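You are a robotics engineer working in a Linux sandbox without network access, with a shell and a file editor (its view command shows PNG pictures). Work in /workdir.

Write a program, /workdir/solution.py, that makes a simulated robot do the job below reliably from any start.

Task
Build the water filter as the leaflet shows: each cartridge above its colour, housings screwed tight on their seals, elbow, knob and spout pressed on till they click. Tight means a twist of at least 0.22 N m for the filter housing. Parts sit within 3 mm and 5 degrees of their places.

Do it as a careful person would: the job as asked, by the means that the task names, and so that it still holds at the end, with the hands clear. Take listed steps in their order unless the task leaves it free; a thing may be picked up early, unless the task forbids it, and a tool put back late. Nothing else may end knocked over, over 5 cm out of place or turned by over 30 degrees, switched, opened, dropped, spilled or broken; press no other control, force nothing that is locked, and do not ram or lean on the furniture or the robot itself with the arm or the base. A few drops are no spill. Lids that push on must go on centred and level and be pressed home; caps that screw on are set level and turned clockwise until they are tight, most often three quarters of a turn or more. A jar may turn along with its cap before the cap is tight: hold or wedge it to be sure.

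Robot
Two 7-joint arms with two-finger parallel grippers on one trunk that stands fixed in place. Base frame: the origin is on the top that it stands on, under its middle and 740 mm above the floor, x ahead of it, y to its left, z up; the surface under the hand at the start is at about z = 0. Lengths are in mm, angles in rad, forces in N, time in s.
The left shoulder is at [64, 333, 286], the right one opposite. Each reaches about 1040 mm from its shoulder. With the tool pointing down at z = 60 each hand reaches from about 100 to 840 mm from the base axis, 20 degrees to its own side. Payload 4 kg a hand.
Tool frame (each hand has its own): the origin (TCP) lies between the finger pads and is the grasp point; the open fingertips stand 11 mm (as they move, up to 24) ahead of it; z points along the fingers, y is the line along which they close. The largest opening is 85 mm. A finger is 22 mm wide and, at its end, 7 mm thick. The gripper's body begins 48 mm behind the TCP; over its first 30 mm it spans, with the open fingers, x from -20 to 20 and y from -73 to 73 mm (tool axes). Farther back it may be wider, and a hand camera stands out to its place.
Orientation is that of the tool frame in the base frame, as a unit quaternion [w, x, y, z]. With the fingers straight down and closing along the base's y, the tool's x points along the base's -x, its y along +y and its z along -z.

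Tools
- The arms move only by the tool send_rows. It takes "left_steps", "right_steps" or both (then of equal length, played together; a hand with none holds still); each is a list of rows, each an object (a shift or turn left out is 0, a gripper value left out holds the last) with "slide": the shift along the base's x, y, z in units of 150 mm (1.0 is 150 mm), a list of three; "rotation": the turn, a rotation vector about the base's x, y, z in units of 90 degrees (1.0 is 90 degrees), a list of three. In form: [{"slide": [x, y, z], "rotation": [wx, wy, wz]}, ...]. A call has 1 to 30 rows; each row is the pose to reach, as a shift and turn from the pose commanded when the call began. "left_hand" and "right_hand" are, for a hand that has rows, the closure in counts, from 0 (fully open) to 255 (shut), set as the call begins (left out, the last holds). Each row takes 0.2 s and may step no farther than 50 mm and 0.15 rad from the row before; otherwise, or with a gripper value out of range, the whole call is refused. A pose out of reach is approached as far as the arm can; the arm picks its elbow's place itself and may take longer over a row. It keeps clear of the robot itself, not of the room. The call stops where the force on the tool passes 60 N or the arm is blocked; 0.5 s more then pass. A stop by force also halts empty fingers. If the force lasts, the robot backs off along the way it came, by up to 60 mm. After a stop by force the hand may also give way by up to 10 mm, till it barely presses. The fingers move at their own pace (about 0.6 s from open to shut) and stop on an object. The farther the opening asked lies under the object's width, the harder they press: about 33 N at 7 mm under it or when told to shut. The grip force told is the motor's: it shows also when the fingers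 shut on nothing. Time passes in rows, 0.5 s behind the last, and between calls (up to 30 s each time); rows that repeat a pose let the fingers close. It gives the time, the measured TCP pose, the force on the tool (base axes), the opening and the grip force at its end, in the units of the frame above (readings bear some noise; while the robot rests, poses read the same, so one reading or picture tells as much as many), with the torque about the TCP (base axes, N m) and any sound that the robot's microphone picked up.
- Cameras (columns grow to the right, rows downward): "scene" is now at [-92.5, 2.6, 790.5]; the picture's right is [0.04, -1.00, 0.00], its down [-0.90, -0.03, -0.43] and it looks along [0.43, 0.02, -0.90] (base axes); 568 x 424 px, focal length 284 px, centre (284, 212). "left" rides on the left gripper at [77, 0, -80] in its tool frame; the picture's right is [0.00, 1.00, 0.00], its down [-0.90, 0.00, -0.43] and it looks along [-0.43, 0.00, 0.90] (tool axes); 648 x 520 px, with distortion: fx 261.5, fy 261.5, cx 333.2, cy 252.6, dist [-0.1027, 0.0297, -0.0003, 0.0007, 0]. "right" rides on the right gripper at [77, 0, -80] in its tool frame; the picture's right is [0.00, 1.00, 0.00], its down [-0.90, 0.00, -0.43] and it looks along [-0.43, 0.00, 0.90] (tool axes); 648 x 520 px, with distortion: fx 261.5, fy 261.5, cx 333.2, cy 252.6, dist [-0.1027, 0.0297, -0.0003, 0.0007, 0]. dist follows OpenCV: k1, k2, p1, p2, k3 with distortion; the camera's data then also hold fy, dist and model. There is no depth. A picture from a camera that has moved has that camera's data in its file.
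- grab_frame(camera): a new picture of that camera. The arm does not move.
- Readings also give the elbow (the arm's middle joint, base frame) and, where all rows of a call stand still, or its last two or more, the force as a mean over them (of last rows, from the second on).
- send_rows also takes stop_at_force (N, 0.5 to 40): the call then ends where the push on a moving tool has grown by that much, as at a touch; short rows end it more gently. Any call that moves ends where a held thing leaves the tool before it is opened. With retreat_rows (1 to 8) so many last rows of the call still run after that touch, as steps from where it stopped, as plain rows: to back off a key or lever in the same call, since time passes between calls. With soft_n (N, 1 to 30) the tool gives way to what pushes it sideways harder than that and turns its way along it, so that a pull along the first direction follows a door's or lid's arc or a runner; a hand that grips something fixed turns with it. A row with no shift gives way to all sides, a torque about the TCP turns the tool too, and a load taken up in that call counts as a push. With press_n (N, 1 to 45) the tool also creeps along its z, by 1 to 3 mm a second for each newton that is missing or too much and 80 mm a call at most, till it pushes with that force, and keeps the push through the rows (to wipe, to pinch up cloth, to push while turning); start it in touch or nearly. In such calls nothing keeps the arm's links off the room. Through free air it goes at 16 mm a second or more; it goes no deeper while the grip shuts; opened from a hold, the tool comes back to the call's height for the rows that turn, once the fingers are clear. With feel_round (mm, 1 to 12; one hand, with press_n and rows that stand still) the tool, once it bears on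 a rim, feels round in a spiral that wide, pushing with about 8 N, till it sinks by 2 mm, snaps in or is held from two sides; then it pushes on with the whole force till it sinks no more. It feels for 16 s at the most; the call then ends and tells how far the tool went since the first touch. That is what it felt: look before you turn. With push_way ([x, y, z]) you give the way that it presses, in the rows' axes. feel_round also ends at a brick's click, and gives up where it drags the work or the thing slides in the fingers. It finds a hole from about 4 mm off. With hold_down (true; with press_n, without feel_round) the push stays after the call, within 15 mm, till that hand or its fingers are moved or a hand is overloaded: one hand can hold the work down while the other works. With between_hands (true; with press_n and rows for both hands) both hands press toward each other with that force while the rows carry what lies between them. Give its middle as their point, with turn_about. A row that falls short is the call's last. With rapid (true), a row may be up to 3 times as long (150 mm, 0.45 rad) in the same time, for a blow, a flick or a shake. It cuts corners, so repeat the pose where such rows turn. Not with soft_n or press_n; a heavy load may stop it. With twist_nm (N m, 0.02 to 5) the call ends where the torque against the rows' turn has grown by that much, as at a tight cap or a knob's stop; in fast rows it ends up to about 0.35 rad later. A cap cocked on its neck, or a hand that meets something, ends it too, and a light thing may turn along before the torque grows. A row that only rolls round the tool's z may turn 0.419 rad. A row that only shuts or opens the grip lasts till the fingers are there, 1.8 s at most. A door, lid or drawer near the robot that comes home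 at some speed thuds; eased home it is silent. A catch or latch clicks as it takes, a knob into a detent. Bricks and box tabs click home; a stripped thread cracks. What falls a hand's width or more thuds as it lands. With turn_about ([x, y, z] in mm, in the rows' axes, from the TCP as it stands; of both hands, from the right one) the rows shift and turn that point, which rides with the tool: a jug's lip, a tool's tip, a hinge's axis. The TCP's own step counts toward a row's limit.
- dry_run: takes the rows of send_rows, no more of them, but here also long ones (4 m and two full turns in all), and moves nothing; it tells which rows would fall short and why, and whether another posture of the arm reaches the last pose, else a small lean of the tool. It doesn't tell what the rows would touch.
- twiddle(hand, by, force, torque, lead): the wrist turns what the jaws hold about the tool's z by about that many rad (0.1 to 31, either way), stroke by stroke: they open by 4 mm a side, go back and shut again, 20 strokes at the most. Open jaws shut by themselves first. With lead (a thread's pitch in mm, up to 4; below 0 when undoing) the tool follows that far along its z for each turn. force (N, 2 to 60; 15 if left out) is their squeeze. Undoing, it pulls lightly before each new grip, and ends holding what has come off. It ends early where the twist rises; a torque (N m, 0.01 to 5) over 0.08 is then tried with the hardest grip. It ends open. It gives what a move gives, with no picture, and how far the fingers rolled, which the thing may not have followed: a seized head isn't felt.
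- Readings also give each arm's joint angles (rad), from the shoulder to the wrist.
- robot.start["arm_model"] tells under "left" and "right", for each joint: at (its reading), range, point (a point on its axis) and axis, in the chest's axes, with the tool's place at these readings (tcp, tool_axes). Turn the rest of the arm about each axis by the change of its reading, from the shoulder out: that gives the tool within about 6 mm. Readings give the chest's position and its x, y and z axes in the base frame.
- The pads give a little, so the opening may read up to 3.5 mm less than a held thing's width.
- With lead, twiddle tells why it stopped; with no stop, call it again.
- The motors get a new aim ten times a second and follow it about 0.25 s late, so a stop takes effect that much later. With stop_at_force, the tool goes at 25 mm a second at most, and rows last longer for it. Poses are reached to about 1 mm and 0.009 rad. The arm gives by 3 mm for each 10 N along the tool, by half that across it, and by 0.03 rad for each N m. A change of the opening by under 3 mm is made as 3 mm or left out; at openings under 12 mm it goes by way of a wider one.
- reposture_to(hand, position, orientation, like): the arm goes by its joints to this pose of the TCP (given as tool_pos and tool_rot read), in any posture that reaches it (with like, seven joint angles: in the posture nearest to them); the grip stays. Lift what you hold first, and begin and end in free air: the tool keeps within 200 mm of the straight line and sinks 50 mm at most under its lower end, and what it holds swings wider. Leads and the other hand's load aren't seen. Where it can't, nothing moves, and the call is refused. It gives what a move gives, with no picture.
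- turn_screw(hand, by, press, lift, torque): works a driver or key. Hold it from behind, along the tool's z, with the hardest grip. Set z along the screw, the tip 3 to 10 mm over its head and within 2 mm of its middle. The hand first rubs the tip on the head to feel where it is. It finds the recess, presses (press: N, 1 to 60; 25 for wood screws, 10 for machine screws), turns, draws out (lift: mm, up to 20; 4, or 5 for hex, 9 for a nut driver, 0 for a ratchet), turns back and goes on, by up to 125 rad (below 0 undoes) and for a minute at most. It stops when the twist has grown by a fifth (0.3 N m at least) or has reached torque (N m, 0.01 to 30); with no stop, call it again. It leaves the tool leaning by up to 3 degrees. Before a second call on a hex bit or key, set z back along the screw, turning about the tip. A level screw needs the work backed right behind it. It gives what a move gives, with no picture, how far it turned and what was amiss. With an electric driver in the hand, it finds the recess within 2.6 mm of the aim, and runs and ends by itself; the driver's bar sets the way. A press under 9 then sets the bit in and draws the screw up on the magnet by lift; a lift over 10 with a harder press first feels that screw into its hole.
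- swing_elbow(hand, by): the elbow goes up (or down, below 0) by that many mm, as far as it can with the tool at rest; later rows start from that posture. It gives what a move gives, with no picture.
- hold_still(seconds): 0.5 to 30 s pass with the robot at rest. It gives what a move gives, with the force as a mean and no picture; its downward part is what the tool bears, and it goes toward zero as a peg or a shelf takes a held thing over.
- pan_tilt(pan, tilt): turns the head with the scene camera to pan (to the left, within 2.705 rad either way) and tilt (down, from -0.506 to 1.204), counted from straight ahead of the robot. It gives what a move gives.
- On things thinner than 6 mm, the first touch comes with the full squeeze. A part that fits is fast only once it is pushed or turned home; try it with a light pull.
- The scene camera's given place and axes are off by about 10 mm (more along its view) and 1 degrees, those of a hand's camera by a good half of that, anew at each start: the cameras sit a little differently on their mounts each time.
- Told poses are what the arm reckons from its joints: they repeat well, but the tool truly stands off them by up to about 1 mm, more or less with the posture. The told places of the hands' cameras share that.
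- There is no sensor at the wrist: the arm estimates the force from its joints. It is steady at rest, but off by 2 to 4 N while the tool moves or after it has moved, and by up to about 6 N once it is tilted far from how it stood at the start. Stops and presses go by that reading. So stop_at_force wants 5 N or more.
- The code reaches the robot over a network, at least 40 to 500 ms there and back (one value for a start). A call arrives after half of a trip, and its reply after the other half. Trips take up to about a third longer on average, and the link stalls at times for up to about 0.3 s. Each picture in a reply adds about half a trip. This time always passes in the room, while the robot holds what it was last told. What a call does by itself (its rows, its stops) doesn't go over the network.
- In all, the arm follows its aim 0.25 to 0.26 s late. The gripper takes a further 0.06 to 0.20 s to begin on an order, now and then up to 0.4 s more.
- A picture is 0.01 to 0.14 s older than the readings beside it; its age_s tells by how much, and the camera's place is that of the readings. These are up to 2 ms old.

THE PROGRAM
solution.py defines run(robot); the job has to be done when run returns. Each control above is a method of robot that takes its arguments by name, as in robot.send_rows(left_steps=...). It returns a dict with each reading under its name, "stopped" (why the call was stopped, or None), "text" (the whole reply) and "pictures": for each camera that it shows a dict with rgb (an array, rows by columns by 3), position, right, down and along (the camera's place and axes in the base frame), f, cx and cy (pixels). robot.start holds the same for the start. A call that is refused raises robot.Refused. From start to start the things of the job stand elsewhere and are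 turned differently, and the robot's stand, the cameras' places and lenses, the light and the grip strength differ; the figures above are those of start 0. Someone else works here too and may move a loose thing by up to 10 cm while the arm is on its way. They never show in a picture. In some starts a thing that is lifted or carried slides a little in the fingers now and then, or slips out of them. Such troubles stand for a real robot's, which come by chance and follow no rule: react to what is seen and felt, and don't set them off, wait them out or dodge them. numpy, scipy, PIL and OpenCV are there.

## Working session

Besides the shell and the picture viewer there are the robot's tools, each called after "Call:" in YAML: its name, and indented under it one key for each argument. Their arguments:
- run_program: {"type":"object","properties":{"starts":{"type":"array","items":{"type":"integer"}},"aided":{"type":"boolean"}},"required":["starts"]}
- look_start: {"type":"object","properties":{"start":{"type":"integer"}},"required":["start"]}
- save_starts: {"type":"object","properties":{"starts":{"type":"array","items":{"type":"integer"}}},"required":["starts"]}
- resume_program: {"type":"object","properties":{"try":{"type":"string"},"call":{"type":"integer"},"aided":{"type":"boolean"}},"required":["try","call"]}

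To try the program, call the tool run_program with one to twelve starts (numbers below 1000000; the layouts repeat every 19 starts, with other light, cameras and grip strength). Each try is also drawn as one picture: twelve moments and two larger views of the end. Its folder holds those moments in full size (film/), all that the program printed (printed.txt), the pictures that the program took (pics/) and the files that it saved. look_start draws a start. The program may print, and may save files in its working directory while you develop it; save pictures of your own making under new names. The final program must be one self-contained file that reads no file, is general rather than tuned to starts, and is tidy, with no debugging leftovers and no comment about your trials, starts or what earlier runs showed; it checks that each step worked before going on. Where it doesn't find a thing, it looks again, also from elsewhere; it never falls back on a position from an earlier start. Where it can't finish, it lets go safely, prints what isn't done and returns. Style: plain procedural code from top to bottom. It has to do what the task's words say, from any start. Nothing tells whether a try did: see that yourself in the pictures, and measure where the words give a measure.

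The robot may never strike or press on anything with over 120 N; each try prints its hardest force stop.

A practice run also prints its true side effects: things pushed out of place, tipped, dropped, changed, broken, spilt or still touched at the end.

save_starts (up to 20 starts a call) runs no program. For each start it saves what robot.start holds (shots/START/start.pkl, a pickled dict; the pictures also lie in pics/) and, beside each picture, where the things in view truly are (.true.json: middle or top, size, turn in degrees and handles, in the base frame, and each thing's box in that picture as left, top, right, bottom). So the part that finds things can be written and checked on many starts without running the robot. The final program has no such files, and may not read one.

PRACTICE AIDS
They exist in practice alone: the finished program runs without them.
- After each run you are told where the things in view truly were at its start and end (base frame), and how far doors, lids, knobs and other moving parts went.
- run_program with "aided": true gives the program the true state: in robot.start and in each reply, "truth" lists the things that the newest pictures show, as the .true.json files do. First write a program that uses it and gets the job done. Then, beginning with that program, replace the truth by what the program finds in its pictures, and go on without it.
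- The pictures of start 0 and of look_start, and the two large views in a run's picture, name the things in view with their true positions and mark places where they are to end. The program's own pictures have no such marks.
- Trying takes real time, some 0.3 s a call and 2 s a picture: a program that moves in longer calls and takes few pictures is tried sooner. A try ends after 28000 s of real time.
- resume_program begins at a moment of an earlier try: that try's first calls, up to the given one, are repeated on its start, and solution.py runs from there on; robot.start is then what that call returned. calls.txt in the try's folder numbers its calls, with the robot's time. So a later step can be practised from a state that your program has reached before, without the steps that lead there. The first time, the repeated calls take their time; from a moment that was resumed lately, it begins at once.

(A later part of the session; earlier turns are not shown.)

```bash
cd /workdir; ls; wc -l dev/src/*.py; ls runs 2>/dev/null | tail -15
```

```text
dev
pics
runs
shots
solution.py
start0
v.png
   173 dev/src/10_shapes.py
   411 dev/src/20_arms.py
    98 dev/src/30_pictures.py
   216 dev/src/32_fit.py
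   231 dev/src/34_find.py
   228 dev/src/36_survey.py
   218 dev/src/40_plan.py
   511 dev/src/50_job.py
  2086 total
048_start3
048_start9
049_start16
050_start12
050_start14
050_start15
050_start16
050_start58
050_start61
050_start62
050_start63
050_start64
050_start65
050_start74
050_start75
```

```bash
cd /workdir/dev; cat src/10_shapes.py src/20_arms.py
```

```text
"""Builds the water filter: seals, cartridges, housings, knob, elbow and spout, in the leaflet's order.

Lengths are in mm. A pose is a 4 x 4 matrix. A part's own frame has its origin at the end that goes
down and z up along its axis; x points along the elbow's branch and the spout's hook.
"""
from functools import cache
from itertools import product
from types import SimpleNamespace

import cv2
import numpy as np
from scipy import ndimage
from scipy.spatial.transform import Rotation

HANDS = ("left", "right")
UP = np.array([0.0, 0.0, 1.0])
S = SimpleNamespace()  # what the robot knows in the current run


class Setback(Exception):
    """A step that did not work and may be tried again."""


# ---------------------------------------------------------------- poses

def shift(x=0.0, y=0.0, z=0.0):
    pose = np.eye(4)
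    pose[:3, 3] = x, y, z
    return pose


def turn(axis, degrees):
    pose = np.eye(4)
    pose[:3, :3] = Rotation.from_euler(axis, degrees, degrees=True).as_matrix()
    return pose


def twist(six):
    """The pose for a shift and a rotation vector, the latter in hundredths of a radian."""
    pose = shift(*six[:3])
    pose[:3, :3] = cv2.Rodrigues(np.asarray(six[3:6], float) / 100)[0]
    return pose


def inverse(pose):
    return np.linalg.inv(pose)


def place(pose, points):
    return points @ np.swapaxes(pose[..., :3, :3], -1, -2) + pose[..., None, :3, 3]


def unit(vector):
    return vector / (np.linalg.norm(vector, axis=-1, keepdims=True) + 1e-12)


def frame_along(origin, axis):
    """A frame with z along the axis and x level."""
    z = unit(np.asarray(axis, float))
    x = unit(np.cross(UP, z)) if abs(z[2]) < 0.999 else unit(np.array([1.0, 0, 0]) - z[0] * z)
    pose = shift(*origin)
    pose[:3, :3] = np.c_[x, np.cross(z, x), z]
    return pose


def heading(vector):
    return np.degrees(np.arctan2(vector[1], vector[0]))


def angle_between(a, b):
    return np.degrees(np.arccos(np.clip(unit(a) @ unit(b), -1, 1)))


# ---------------------------------------------------------------- shapes

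def turned(profile, pose=np.eye(4), sides=40):
    """A convex piece turned from (radius, height) pairs: its hull points and a cylinder round it."""
    a = np.arange(sides) * 2 * np.pi / sides
    points = np.vstack([np.c_[r * np.cos(a), r * np.sin(a), np.full(sides, z)] for r, z in profile])
    radius, (low, high) = max(r for r, _ in profile), (profile[0][1], profile[-1][1])
    return SimpleNamespace(points=place(pose, points), pose=pose @ shift(z=(low + high) / 2),
                           half=np.array([radius, (high - low) / 2]), link=False)


def rod(a, b, radius, sides=20):
    a, b = np.array(a, float), np.array(b, float)
    return turned([(radius, 0), (radius, np.linalg.norm(b - a))], frame_along(a, b - a), sides)


def rim(x, y, z, radius):
    return turned([(radius, 0)], shift(x, y, z))


def block(low, high, pose=np.eye(4), rounded=0.0):
    corners = np.stack(np.meshgrid(*zip(low, high)), -1).reshape(-1, 3).astype(float)
    middle = corners.mean(0)
    if rounded:
        ball = unit(np.stack(np.meshgrid(*[(0, 1, 2.4)] * 3), -1).reshape(-1, 3)[1:])
        corners = np.vstack([corner + np.sign(corner - middle) * (ball - 1) * rounded for corner in corners])
    return SimpleNamespace(points=place(pose, corners), pose=pose @ shift(*middle), half=np.subtract(high, low) / 2, link=False)


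def chain(points, radius):
    """Rods from point to point, whose ends show no edges."""
    links = [rod(a, b, radius, 16) for a, b in zip(points, points[1:])]
    for link in links:
        link.link = True
    return links


ROUND = ("seal", "cartridge", "housing", "knob")
HOOK = [(26 - 26 * np.cos(a), 0, 99.5 + 26 * np.sin(a)) for a in np.linspace(0, np.pi, 9)]
LOOP = [(25 * np.cos(a), 25 * np.sin(a), 2.7) for a in np.linspace(0, 2 * np.pi, 21)]
SHAPES = {
    "seal": chain(LOOP, 2.8),
    "cartridge": [turned([(16.5, 0), (16.5, 6)]), turned([(16, 6), (16, 74)]), turned([(16.5, 74), (16.5, 80)])],
    "housing": [turned([(27.2, 0), (27.2, 17.5)]), turned([(24.7, 17.5), (24.7, 80.5), (22.5, 87.8), (18.5, 91.5)])],
    "knob": [turned([(13.1, 0), (13.1, 21.8), (11.5, 23)])],
    "elbow": [turned([(4, 0), (4.7, 1), (4.7, 13.4)], sides=20), turned([(8.6, 13.4), (8.6, 39.5), (6.9, 41.3)]),
              rod((0, 0, 31.8), (25.7, 0, 31.8), 6.5)],
    "spout": [turned([(3.8, 0), (4.5, 1), (4.5, 14)], sides=20), turned([(11.4, 14), (11.4, 41), (5, 45)]),
              *chain([(0, 0, 45), *HOOK, (52, 0, 87.5)], 4.4)],
}

# The base's frame lies on the table under its middle: x to the back, y towards the inlet.
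DECK, NECK_TOP = 34.0, 50.0
NECKS = (85.0, 0.0, -85.0)
INLET, STEM, OUTLET = (0.0, 143.0), (-24.0, -143.0), (24.0, -145.0)
SHAPES["base"] = [block((-44.3, -164.3, 3), (44.3, 164.3, DECK), rounded=2.2),
                  *[rod((0, y, DECK), (0, y, NECK_TOP), 21.4, 40) for y in NECKS],
                  *[rod((*spot, DECK), (*spot, NECK_TOP), 11.7, 40) for spot in (INLET, OUTLET)],
                  rod((*STEM, 37), (*STEM, NECK_TOP), 3.4)]

# The seal board has two rails under each seal, and at each end a socket that a stem can stand in.
STANDS, STAND_TOP, RAIL_TOP, STEM_LENGTH = (150.0, -150.0), 24.0, 16.0, 13.0
SHAPES["board"] = [block((-33.3, -169.4, 0), (33.3, 169.4, 8.5)),
                   *[rod((0, y, 8.5), (0, y, STAND_TOP), 12.8, 40) for y in STANDS],
                   *[block((x - 2.4, y - 30, 8.5), (x + 2.4, y + 30, RAIL_TOP)) for x in (-10.2, 10.2) for y in NECKS]]

# The rims of holes, which show in pictures besides the outlines.
RIMS = {
    "base": [rim(*INLET, NECK_TOP, 5.6), rim(*OUTLET, NECK_TOP, 6.5), *[rim(0, y, NECK_TOP, 17.9) for y in NECKS]],
    "board": [rim(0, y, STAND_TOP, 5.4) for y in STANDS],
    "cartridge": [rim(0, 0, z, 5) for z in (1.5, 78.5)],
}


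@cache
def points_of(kind):
    return np.vstack([piece.points for piece in SHAPES[kind]])


def depth_field(piece, pose, points):
    """The signed distance of the points from a piece of a thing that has this pose."""
    own = pose @ piece.pose
    local = (points - own[:3, 3]) @ own[:3, :3]
    if len(piece.half) == 2:
        local = np.stack([np.hypot(local[..., 0], local[..., 1]), local[..., 2]], -1)
    out = np.abs(local) - piece.half
    return np.linalg.norm(np.maximum(out, 0), axis=-1) + np.minimum(out.max(-1), 0)


def balls_of(kind):
    """Spheres (x, y, z, radius) that roughly fill a part."""
    balls = []
    for piece in SHAPES[kind]:
        radius, half = piece.half
        reach = max(half - 0.6 * radius, 0)
        for z in np.linspace(-reach, reach, int(2 * reach / radius) + 2):
            balls.append([*place(piece.pose, np.array([[0, 0, z]]))[0], radius])
    return np.array(balls)


# ---------------------------------------------------------------- the arms

OPEN = 85.0
TRUNK = [rod((0, 0, 0), (0, 0, 90), 50), block((-100, -27, 86), (73, 27, 110)),
         rod((0, 0, 100), (-110, 0, 760), 32), rod((-110, 0, 700), (-110, 0, 900), 100),
         *[rod((60, y, 0), (60, y, 330), 54) for y in (330, -330)]]
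BESIDE = {hand: [rod((60, y, 250), (60, y, 1000), 72)] for hand, y in zip(HANDS, (-330, 330))}  # the other arm, parked


def tip_reach(width):
    """How far the fingertips stand ahead of the tool's origin at an opening."""
    return np.sqrt(57.15 ** 2 - (width / 2 - 4.9) ** 2) - 32


def finger_balls(width):
    """Spheres in the tool's frame that fill both fingers with their links."""
    y, z = width / 2, tip_reach(width)
    one = [(x, y + t, z, 0) for x in (-11, 11) for t in (0, 7)]
    one += [(x, y + 3.5, z - d, 3.5) for x in (-7.5, 0, 7.5) for d in (3.5, 12, 22, 33)]
    one += [(0, y + 8, z - d, 7) for d in (12, 22, 32)]
    one += [(x, y + t, z - d, 9) for x in (-7, 7) for t, d in ((9, 44), (24, 50))]
    one += [(x, (y + 24) * (1 - k) + 60 * k, (z - 50) * (1 - k) - 82 * k, 10) for x in (-6, 6) for k in (0.5, 1)]
    one += [(x, (y + 9) / 2 + 6, (z - 44) / 2 - 38, 9) for x in (-11, 11)]
    one = np.array(one)
    return np.vstack([one, one * [1, -1, 1, 1]])


HAND_BALLS = np.array([(0, y, -64, 17) for y in (-16, 0, 16)] + [(0, y, -86, 21) for y in (-25, 25)]
                      + [(0, 0, z, 41) for z in (-120, -155, -190, -225, -260)]
                      + [(-43, y, z, 17) for y in (-7, 7) for z in (-93, -106)]
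                      + [(80, 0, -97, 26), (50, 0, -112, 12)] + [(60, y, -153, 21) for y in (-28, 0, 28)], float)


def hand_balls(width):
    return np.vstack([finger_balls(width), HAND_BALLS])


def learn_arm(model, chest):
    axes = unit(np.array(model["axis"], float))
    cross = np.array([np.cross(np.eye(3), axis) for axis in axes])
    tool = shift(*(np.array(model["tcp"]) + chest))
    tool[:3, :3] = Rotation.from_matrix(np.array(model["tool_axes"]).T).as_matrix()
    return SimpleNamespace(at=np.array(model["at"]), axes=axes, cross=cross, tool=tool,
                           points=np.array(model["point"]) + chest, limits=np.array(model["range"]))


def forward(hand, joints):
    """Tool poses, joint places and joint axes for rows of joint angles."""
    arm = S.arms[hand]
    change = np.atleast_2d(joints) - arm.at
    pose = np.tile(np.eye(4), (len(change), 1, 1))
    points, axes = [], []
    for i, (k, point) in enumerate(zip(arm.cross, arm.points)):
        points.append(pose[:, :3, :3] @ point + pose[:, :3, 3])
        axes.append(pose[:, :3, :3] @ arm.axes[i])
        a = change[:, i, None, None]
        step = np.eye(3) + np.sin(a) * k + (1 - np.cos(a)) * (k @ k)
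        pose[:, :3, :3] = pose[:, :3, :3] @ step
        pose[:, :3, 3] = points[-1] - pose[:, :3, :3] @ point
    return pose @ arm.tool, np.stack(points, 1), np.stack(axes, 1)


def converge(hand, joints, goals, rounds):
    """Moves rows of joint angles the least way to the goal poses; also gives what is left, in mm."""
    for k in range(rounds + 1):
        tool, points, axes = forward(hand, joints)
        spin = 0.5 * np.cross(tool[:, :3, :3], goals[..., :3, :3], axis=-2).sum(-1)
        error = np.c_[(goals[..., :3, 3] - tool[:, :3, 3]) / 1000, spin]
        if k == rounds:
            return joints, np.linalg.norm(error, axis=1) * 1000
        jac = np.concatenate([np.cross(axes, tool[:, None, :3, 3] - points) / 1000, axes], 2)
        gain = np.linalg.solve(np.swapaxes(jac, 1, 2) @ jac + 1e-5 * np.eye(6), error[..., None])
        joints = joints + np.clip((jac @ gain)[..., 0], -0.3, 0.3)


def zyz_angles(rot):
    """Both sets of z-y-z angles of rotation matrices."""
    first = np.stack([np.arctan2(rot[..., 1, 2], rot[..., 0, 2]), np.arccos(np.clip(rot[..., 2, 2], -1, 1)),
                      np.arctan2(rot[..., 2, 1], -rot[..., 2, 0])], -1)
    second = np.stack([first[..., 0] + np.pi, -first[..., 1], first[..., 2] + np.pi], -1)
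    return first, second


def postures(hand, goals):
    """Joint angles that reach the goal poses with the elbow swung to several places, and their goals' numbers."""
    tool, points, axes = (v[0] for v in forward(hand, np.zeros(7)))
    shoulder = np.r_[points[0, :2], points[1, 2]]
    upper, fore, reach = np.diff([points[1, 2], points[3, 2], points[5, 2], tool[2, 3]])
    swings = np.radians([0, -20, 20, -40, 40, -62, 62, -85, 85])
    index, swing = np.repeat(np.arange(len(goals)), len(swings)), np.tile(swings, len(goals))[:, None]
    span = goals[index, :3, 3] - reach * goals[index, :3, 2] - shoulder
    far = np.linalg.norm(span, axis=1, keepdims=True)
    keep = (far[:, 0] > 235) & (far[:, 0] < upper + fore - 8)
    index, swing, far, along = index[keep], swing[keep], far[keep], unit(span[keep])
    side = unit(np.cross(UP, along))
    out = np.cross(along, side) * np.cos(swing) + side * np.sin(swing)
    cos = (upper ** 2 + far ** 2 - fore ** 2) / (2 * upper * far)
    z3, y3 = cos * along + np.sqrt(1 - cos ** 2) * out, np.cross(out, along)
    z4 = unit(far * along - upper * z3)
    bend = np.arccos((z3 * z4).sum(1, keepdims=True))
    wrist = np.stack([np.cross(y3, z4), y3, z4], 1) @ goals[index, :3, :3] @ tool[:3, :3].T
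    rows = np.vstack([np.c_[a, bend, b] for a in zyz_angles(np.stack([np.cross(y3, z3), y3, z3], 2))
                      for b in zyz_angles(wrist)])
    rows = (rows * np.sign(axes.sum(1)) + np.pi) % (2 * np.pi) - np.pi
    index = np.tile(index, 4)
    keep = joint_room(hand, rows) > -0.05
    if not keep.any():
        return rows[keep], index[keep]
    rows, left = converge(hand, rows[keep], goals[index[keep]], 4)
    return rows[left < 1], index[keep][left < 1]


def joint_room(hand, joints):
    """How far the nearest joint is from its stop, in rad; the elbow needs less of that than the others."""
    limits = S.arms[hand].limits
    return (np.minimum(joints - limits[:, 0], limits[:, 1] - joints) * [1, 1, 1, 2.5, 1, 1, 1]).min(-1)


def arm_balls(points, axes):
    """Centres and radii of spheres that fill the upper arm and the forearm."""
    k = np.array([0.3, 0.5, 0.7, 0.88])[:, None]
    shoulder, elbow, wrist = points[:, 1, None], points[:, 3, None], points[:, 5, None]
    sides = np.array([-1.0, 1.0])[:, None]
    centres = [shoulder + k * (elbow - shoulder), elbow + 28 * sides * axes[:, 3, None],
               elbow + k * (wrist - elbow), wrist + 20 * sides * axes[:, 5, None]]
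    return np.concatenate(centres, 1), np.array([54] * 4 + [52] * 2 + [50, 46, 44, 44] + [42] * 2, float)


def other_hand(hand):
    return HANDS[1 - HANDS.index(hand)]


def tool_pose(hand):
    w, x, y, z = S.read[hand + "_tool_rot"]
    pose = shift(*S.read[hand + "_tool_pos"])
    pose[:3, :3] = Rotation.from_quat([x, y, z, w]).as_matrix()
    return pose


def joints_of(hand):
    return np.array(S.read[hand + "_joint angles"])


def width_of(hand):
    return S.read[hand + "_grip_width"]


# ---------------------------------------------------------------- keeping clear

FAR = 40.0  # gaps wider than this are all the same
BACK, RIGHT, CEILING = -200.0, -700.0, 1150.0  # the arms keep within these bounds


def gap_to_pieces(pieces, pose, centres, radii, gap):
    """Lowers the spheres' gaps to their distances from the pieces."""
    corners = place(pose, np.vstack([piece.points for piece in pieces]))
    reach = (radii + FAR)[:, None]
    near = np.flatnonzero(((centres > corners.min(0) - reach) & (centres < corners.max(0) + reach)).all(1))
    if len(near):
        for piece in pieces:
            gap[near] = np.minimum(gap[near], depth_field(piece, pose, centres[near]) - radii[near])


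def room_gap(centres, radii, skip=None, table=True):
    """The least gap, for each row of spheres, to the table, the room and all things but the skipped one."""
    shape = centres.shape[:-1]
    centres, radii = centres.reshape(-1, 3), np.broadcast_to(radii, shape).ravel()
    x, y, z = centres.T
    gap = np.minimum(FAR, np.minimum.reduce([x - BACK, y - RIGHT, S.wall - y, CEILING - z]) - radii)
    if table:
        gap = np.minimum(gap, z - radii)
    if S.furniture:
        gap_to_pieces(S.furniture, np.eye(4), centres, radii, gap)
    if S.clutter is not None:
        cells = ((centres - S.clutter.origin) / S.clutter.cell).T
        near = np.flatnonzero(((cells >= 0) & (cells <= np.array(S.clutter.field.shape)[:, None] - 1)).all(0))
        gap[near] = np.minimum(gap[near], ndimage.map_coordinates(S.clutter.field, cells[:, near], order=1) - radii[near])
    for thing in S.things:
        if thing is not skip and thing.pose is not None:
            gap_to_pieces(SHAPES[thing.kind], thing.pose, centres, radii, gap)
    return gap.reshape(shape).min(-1)


def trunk_gap(centres, radii, limbs=()):
    """The least gap, for each row of spheres, to the trunk, the arms' feet and these limbs."""
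    shape = centres.shape[:-1]
    centres, radii = centres.reshape(-1, 3), np.broadcast_to(radii, shape).ravel()
    gap = np.full(len(radii), FAR)
    for piece in (*TRUNK, *limbs):
        gap_to_pieces([piece], np.eye(4), centres, radii, gap)
    return gap.reshape(shape).min(-1)


def limbs_of(hand):
    """Rods that cover an arm as it stands now."""
    tool, points, _ = (v[0] for v in forward(hand, joints_of(hand)))
    ends = [*points[[1, 3, 5]], tool[:3, 3]]
    return ([rod(a, b, radius, 6) for a, b, radius in zip(ends, ends[1:], (70, 70, 100))]
            + [rod(point - 70 * UP, point + 70 * UP, 70, 6) for point in ends[:3]])


def limb_gap(hand, joints, others):
    """The least gap of the arm's links, and of the hand to its own upper arm. It is also made small near singular
    postures and near those that the arm would not take."""
    tool, points, axes = forward(hand, joints)
    centres, radii = arm_balls(points, axes)
    grip = place(tool, HAND_BALLS[:, :3])
    own = np.linalg.norm(grip[:, :, None] - centres[:, None, :4], axis=-1) - HAND_BALLS[:, 3, None] - radii[:4]
    jac = np.concatenate([np.cross(axes, tool[:, None, :3, 3] - points) / 400, axes], 2)
    return np.minimum.reduce([room_gap(centres, radii), trunk_gap(centres[:, 1:], radii[1:], others), own.min((1, 2)),
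                              1200 * np.linalg.svd(jac, compute_uv=False)[:, -1],
                              *[100 * np.linalg.norm(joints - barred, axis=1) - 10 for barred in S.barred[hand]]])


def hand_gap(tools, balls, others):
    centres = place(tools, balls[:, :3])
    return np.minimum(room_gap(centres, balls[:, 3]), trunk_gap(centres, balls[:, 3], others))


def carried_balls(hand):
    """Spheres in the tool's frame for the hand as it is now, with what it holds."""
    balls, held = hand_balls(width_of(hand)), S.held[hand]
    if held:
        own = balls_of(held.kind)
        balls = np.vstack([balls, np.c_[place(held.in_hand, own[:, :3]), own[:, 3]]])
    return balls


def rank_ways(hand, ways, costs):
    """Of several ways, each a list of tool poses to pass in straight lines, those that the arm can take, the best first.

    Each comes as its total cost, its number and the joint angles at its first pose.
    """
    if not len(ways):
        return []
    ways = np.array(ways)
    rows, index = postures(hand, ways[:, 0])
    now, room, gap, bent = rows, joint_room(hand, rows), np.full(len(rows), FAR), np.abs(rows[:, 5])
    for leg in range(ways.shape[1]):
        for k in (1 / 3, 2 / 3, 1) if leg and len(rows) else ():
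            now, left = converge(hand, now, ways[index, leg - 1] * (1 - k) + ways[index, leg] * k, 2)
            room = np.minimum(room, np.where(left < 2, joint_room(hand, now), -1))
            bent = np.minimum(bent, np.abs(now[:, 5]))
        keep = room > 0.1
        if keep.any():
            gap[keep] = np.minimum(gap[keep], limb_gap(hand, now[keep], BESIDE[hand]))
        rows, now, index, room, gap, bent = (v[keep & (gap > 8)] for v in (rows, now, index, room, gap, bent))
    costs = costs + S.doubt * S.dice.random(len(ways))  # after setbacks, other ways get their chance
    score = (costs[index] + 6 * np.maximum(0.45 - room, 0) + 0.08 * np.maximum(30 - gap, 0)
             + 5 * np.maximum(0.4 - bent, 0) + 1.5 * np.maximum(0.7 - now[:, 3], 0)
             + 0.25 * np.linalg.norm(rows - joints_of(hand), axis=1) + 0.5 * np.abs(rows[:, 1]))
    order = np.argsort(score)
    return [(score[k], index[k], rows[k]) for k in order[np.sort(np.unique(index[order], return_index=True)[1])]]


# ---------------------------------------------------------------- moving

def call(name, **arguments):
    reply = getattr(S.robot, name)(**arguments)
    S.read.update({key: value for key, value in reply.items() if key != "pictures"})
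    note_call(name, arguments, reply)  #dev
    heard = str(reply.get("heard"))
    if "snap" in heard or "pop" in heard:  # a part has gone home, or has come out again
        S.clicked = heard.rfind("snap") > heard.rfind("pop")
    for hand, thing in S.held.items():
        if thing and width_of(hand) < thing.width - 4:
            S.held[hand], thing.last_seen = None, tool_pose(hand)[:2, 3]
            raise Setback(f"the {thing.name} slipped out of the fingers")
    return reply


def send(hand, rows, width=None, **options):
    """Sends rows of (shift in mm, rotation vector in rad), with an opening in mm."""
    options[hand + "_steps"] = [{"slide": [float(v) / 150 for v in slide], "rotation": [float(v) * 2 / np.pi for v in spin]}
                                for slide, spin in rows]
    if width is not None:
        options[hand + "_hand"] = int(np.clip(round((OPEN + 0.2 - width) * 3), 0, 255))
    return call("send_rows", **options)


def stand_still(count):
    return [(np.zeros(3), np.zeros(3))] * count


def glide(hand, goal, step=20.0, **options):
    """Moves the tool in a straight line."""
    now = tool_pose(hand)
    slide, spin = goal[:3, 3] - now[:3, 3], Rotation.from_matrix(goal[:3, :3] @ now[:3, :3].T).as_rotvec()
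    count = int(np.clip(np.ceil(max(np.linalg.norm(slide) / step, np.linalg.norm(spin) / 0.1)), 1, 30))
    return send(hand, [(slide * k / count, spin * k / count) for k in range(1, count + 1)], **options)


def set_width(hand, width):
    return send(hand, stand_still(1), width)


def leg_gap(hand, start, end, balls, others):
    """The gaps along a straight way in joint space."""
    count = int(np.abs(end - start).max() / 0.04) + 2
    rows = np.linspace(start, end, count)
    return np.minimum(limb_gap(hand, rows, others), hand_gap(forward(hand, rows)[0], balls, others))


def find_route(hand, start, end):
    """Joint angles to pass between two postures so that nothing is touched, by growing a tree of paths from each."""
    balls, others, limits = carried_balls(hand), limbs_of(other_hand(hand)), S.arms[hand].limits
    ends = [leg_gap(hand, q, q, balls, others)[0] for q in (start, end)]

    def advance(a, b):
        gaps = leg_gap(hand, a, b, balls, others)
        rows = np.linspace(a, b, len(gaps))
        need = [gap - 2 + 20 * np.abs(rows - q).max(1) for gap, q in zip(ends, (start, end))]
        blocked = np.flatnonzero(gaps < np.minimum.reduce([*need, np.full(len(gaps), 20.0)]))
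        return rows[max(blocked[0] - 3, 0)] if len(blocked) else b

    def free(a, b):
        return advance(a, b) is b

    def shortened(path):
        if len(path) < 2:
            return []
        k = next((k for k in range(len(path) - 1, 1, -1) if free(path[0], path[k])), 1)
        return [path[k]] + shortened(path[k:])

    if free(start, end):
        return [end]
    trees = [[[start]], [[end]]]
    for tree, q in zip(trees, (start, end)):
        pose = forward(hand, q)[0]
        for rise in ((0, 0, 70), (0, -30, 140), (-40, -60, 220)):
            via = converge(hand, q[None], shift(*rise) @ pose, 6)[0][0]
            if joint_room(hand, via) > 0.05 and free(tree[-1][-1], via):
                tree.append(tree[-1] + [via])
    for a, b in sorted(product(*trees), key=lambda pair: len(pair[0]) + len(pair[1]))[1:]:
        if free(a[-1], b[-1]):
            return a[1:] + b[::-1]
    for attempt in range(400):
        mix = S.dice.random(7)
        via = start * mix + end * (1 - mix) + S.dice.normal(0, 0.2 + attempt / 200, 7)
        via = np.clip(via, limits[:, 0] + 0.1, limits[:, 1] - 0.1)
        for tree in trees[::(-1) ** attempt]:
            goal, nearest = via, min(tree, key=lambda path: np.linalg.norm(path[-1] - via))
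            via = advance(nearest[-1], goal)
            tree.append(nearest + [via])
        if via is goal:
            return shortened(trees[0][-1] + trees[1][-1][-2::-1])
    raise Setback(f"no clear way for the {hand} arm")


def hop(hand, joints, pose):
    """A step through joint space, so short that the arm has no cause to stray. Tells whether it took that posture."""
    x, y, z, w = Rotation.from_matrix(pose[:3, :3]).as_quat()
    try:
        reply = call("reposture_to", hand=hand, position=[float(v) for v in pose[:3, 3]],
                     orientation=[float(v) for v in (w, x, y, z)], like=[float(v) for v in joints])
    except S.robot.Refused:
        reply = None
    asked, taken = forward(hand, [joints, joints_of(hand)])[1][:, 3]
    if not reply or reply["stopped"] or np.linalg.norm(asked - taken) > 60:
        S.barred[hand].append(joints)
        note(f"BARRED {joints}")  #dev
        if reply and reply["stopped"]:
            raise Setback(reply["stopped"])
        return False
    return True


def follow_route(hand, joints, pose=None):
    for _ in range(4):
        route = [joints_of(hand), *find_route(hand, joints_of(hand), joints)]
        rows = np.vstack([np.linspace(a, b, int(np.linalg.norm(b - a) / 0.36) + 2)[1:] for a, b in zip(route, route[1:])])
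        poses = forward(hand, rows)[0]
        if pose is not None:
            poses[-1] = pose
        if all(hop(hand, row, goal) for row, goal in zip(rows, poses)):
            return
    raise Setback(f"the {hand} arm does not take the posture asked")


def park(hand):
    """Raises an arm upright, out of the other arm's way and out of the head's view."""
    now, limits = joints_of(hand), S.arms[hand].limits
    if forward(hand, now)[1][0, 5, 2] > 930:
        return
    steps = np.linspace(-2.4, 2.4, 9)
    rows = np.array([[now[0] + a, 0.04 * np.sign(now[1]), now[2] + b, 0.6, now[4] + c, bend, now[6]]
                     for a in steps for b in steps[2:-2] for c in steps[2:-2] for bend in (-1.3, 1.3)])
    rows = np.clip(rows, limits[:, 0] + 0.2, limits[:, 1] - 0.2)
    others, (tools, points, _) = limbs_of(other_hand(hand)), forward(hand, rows)
    gap = np.minimum(limb_gap(hand, rows, others), hand_gap(tools, carried_balls(hand), others))
    x, y, z = tools[:, :3, 3].T
    astray = np.maximum([200 - x, 60 - points[:, 5, 0], 100 - y * (0.5 if hand == "left" else -0.5), 900 - z], 0).sum(0)
    follow_route(hand, rows[np.argmin(np.linalg.norm(rows - now, axis=1) + 0.3 * (FAR - gap) + 0.02 * astray)])


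def travel(hand, joints, pose):
    park(other_hand(hand))
    follow_route(hand, joints, pose)


def go_to_one_of(hand, poses, costs, margin=15):
    """Takes the tool to the best of some poses that is clear, and tells whether there was one."""
    poses = np.array(poses)
    gaps = hand_gap(poses, carried_balls(hand), BESIDE[hand])
    poses, costs = poses[gaps > margin], (costs + 0.03 * (FAR - gaps))[gaps > margin]
    for _, index, joints in rank_ways(hand, poses[:, None], costs):
        travel(hand, joints, poses[index])
        return True
    return False
```

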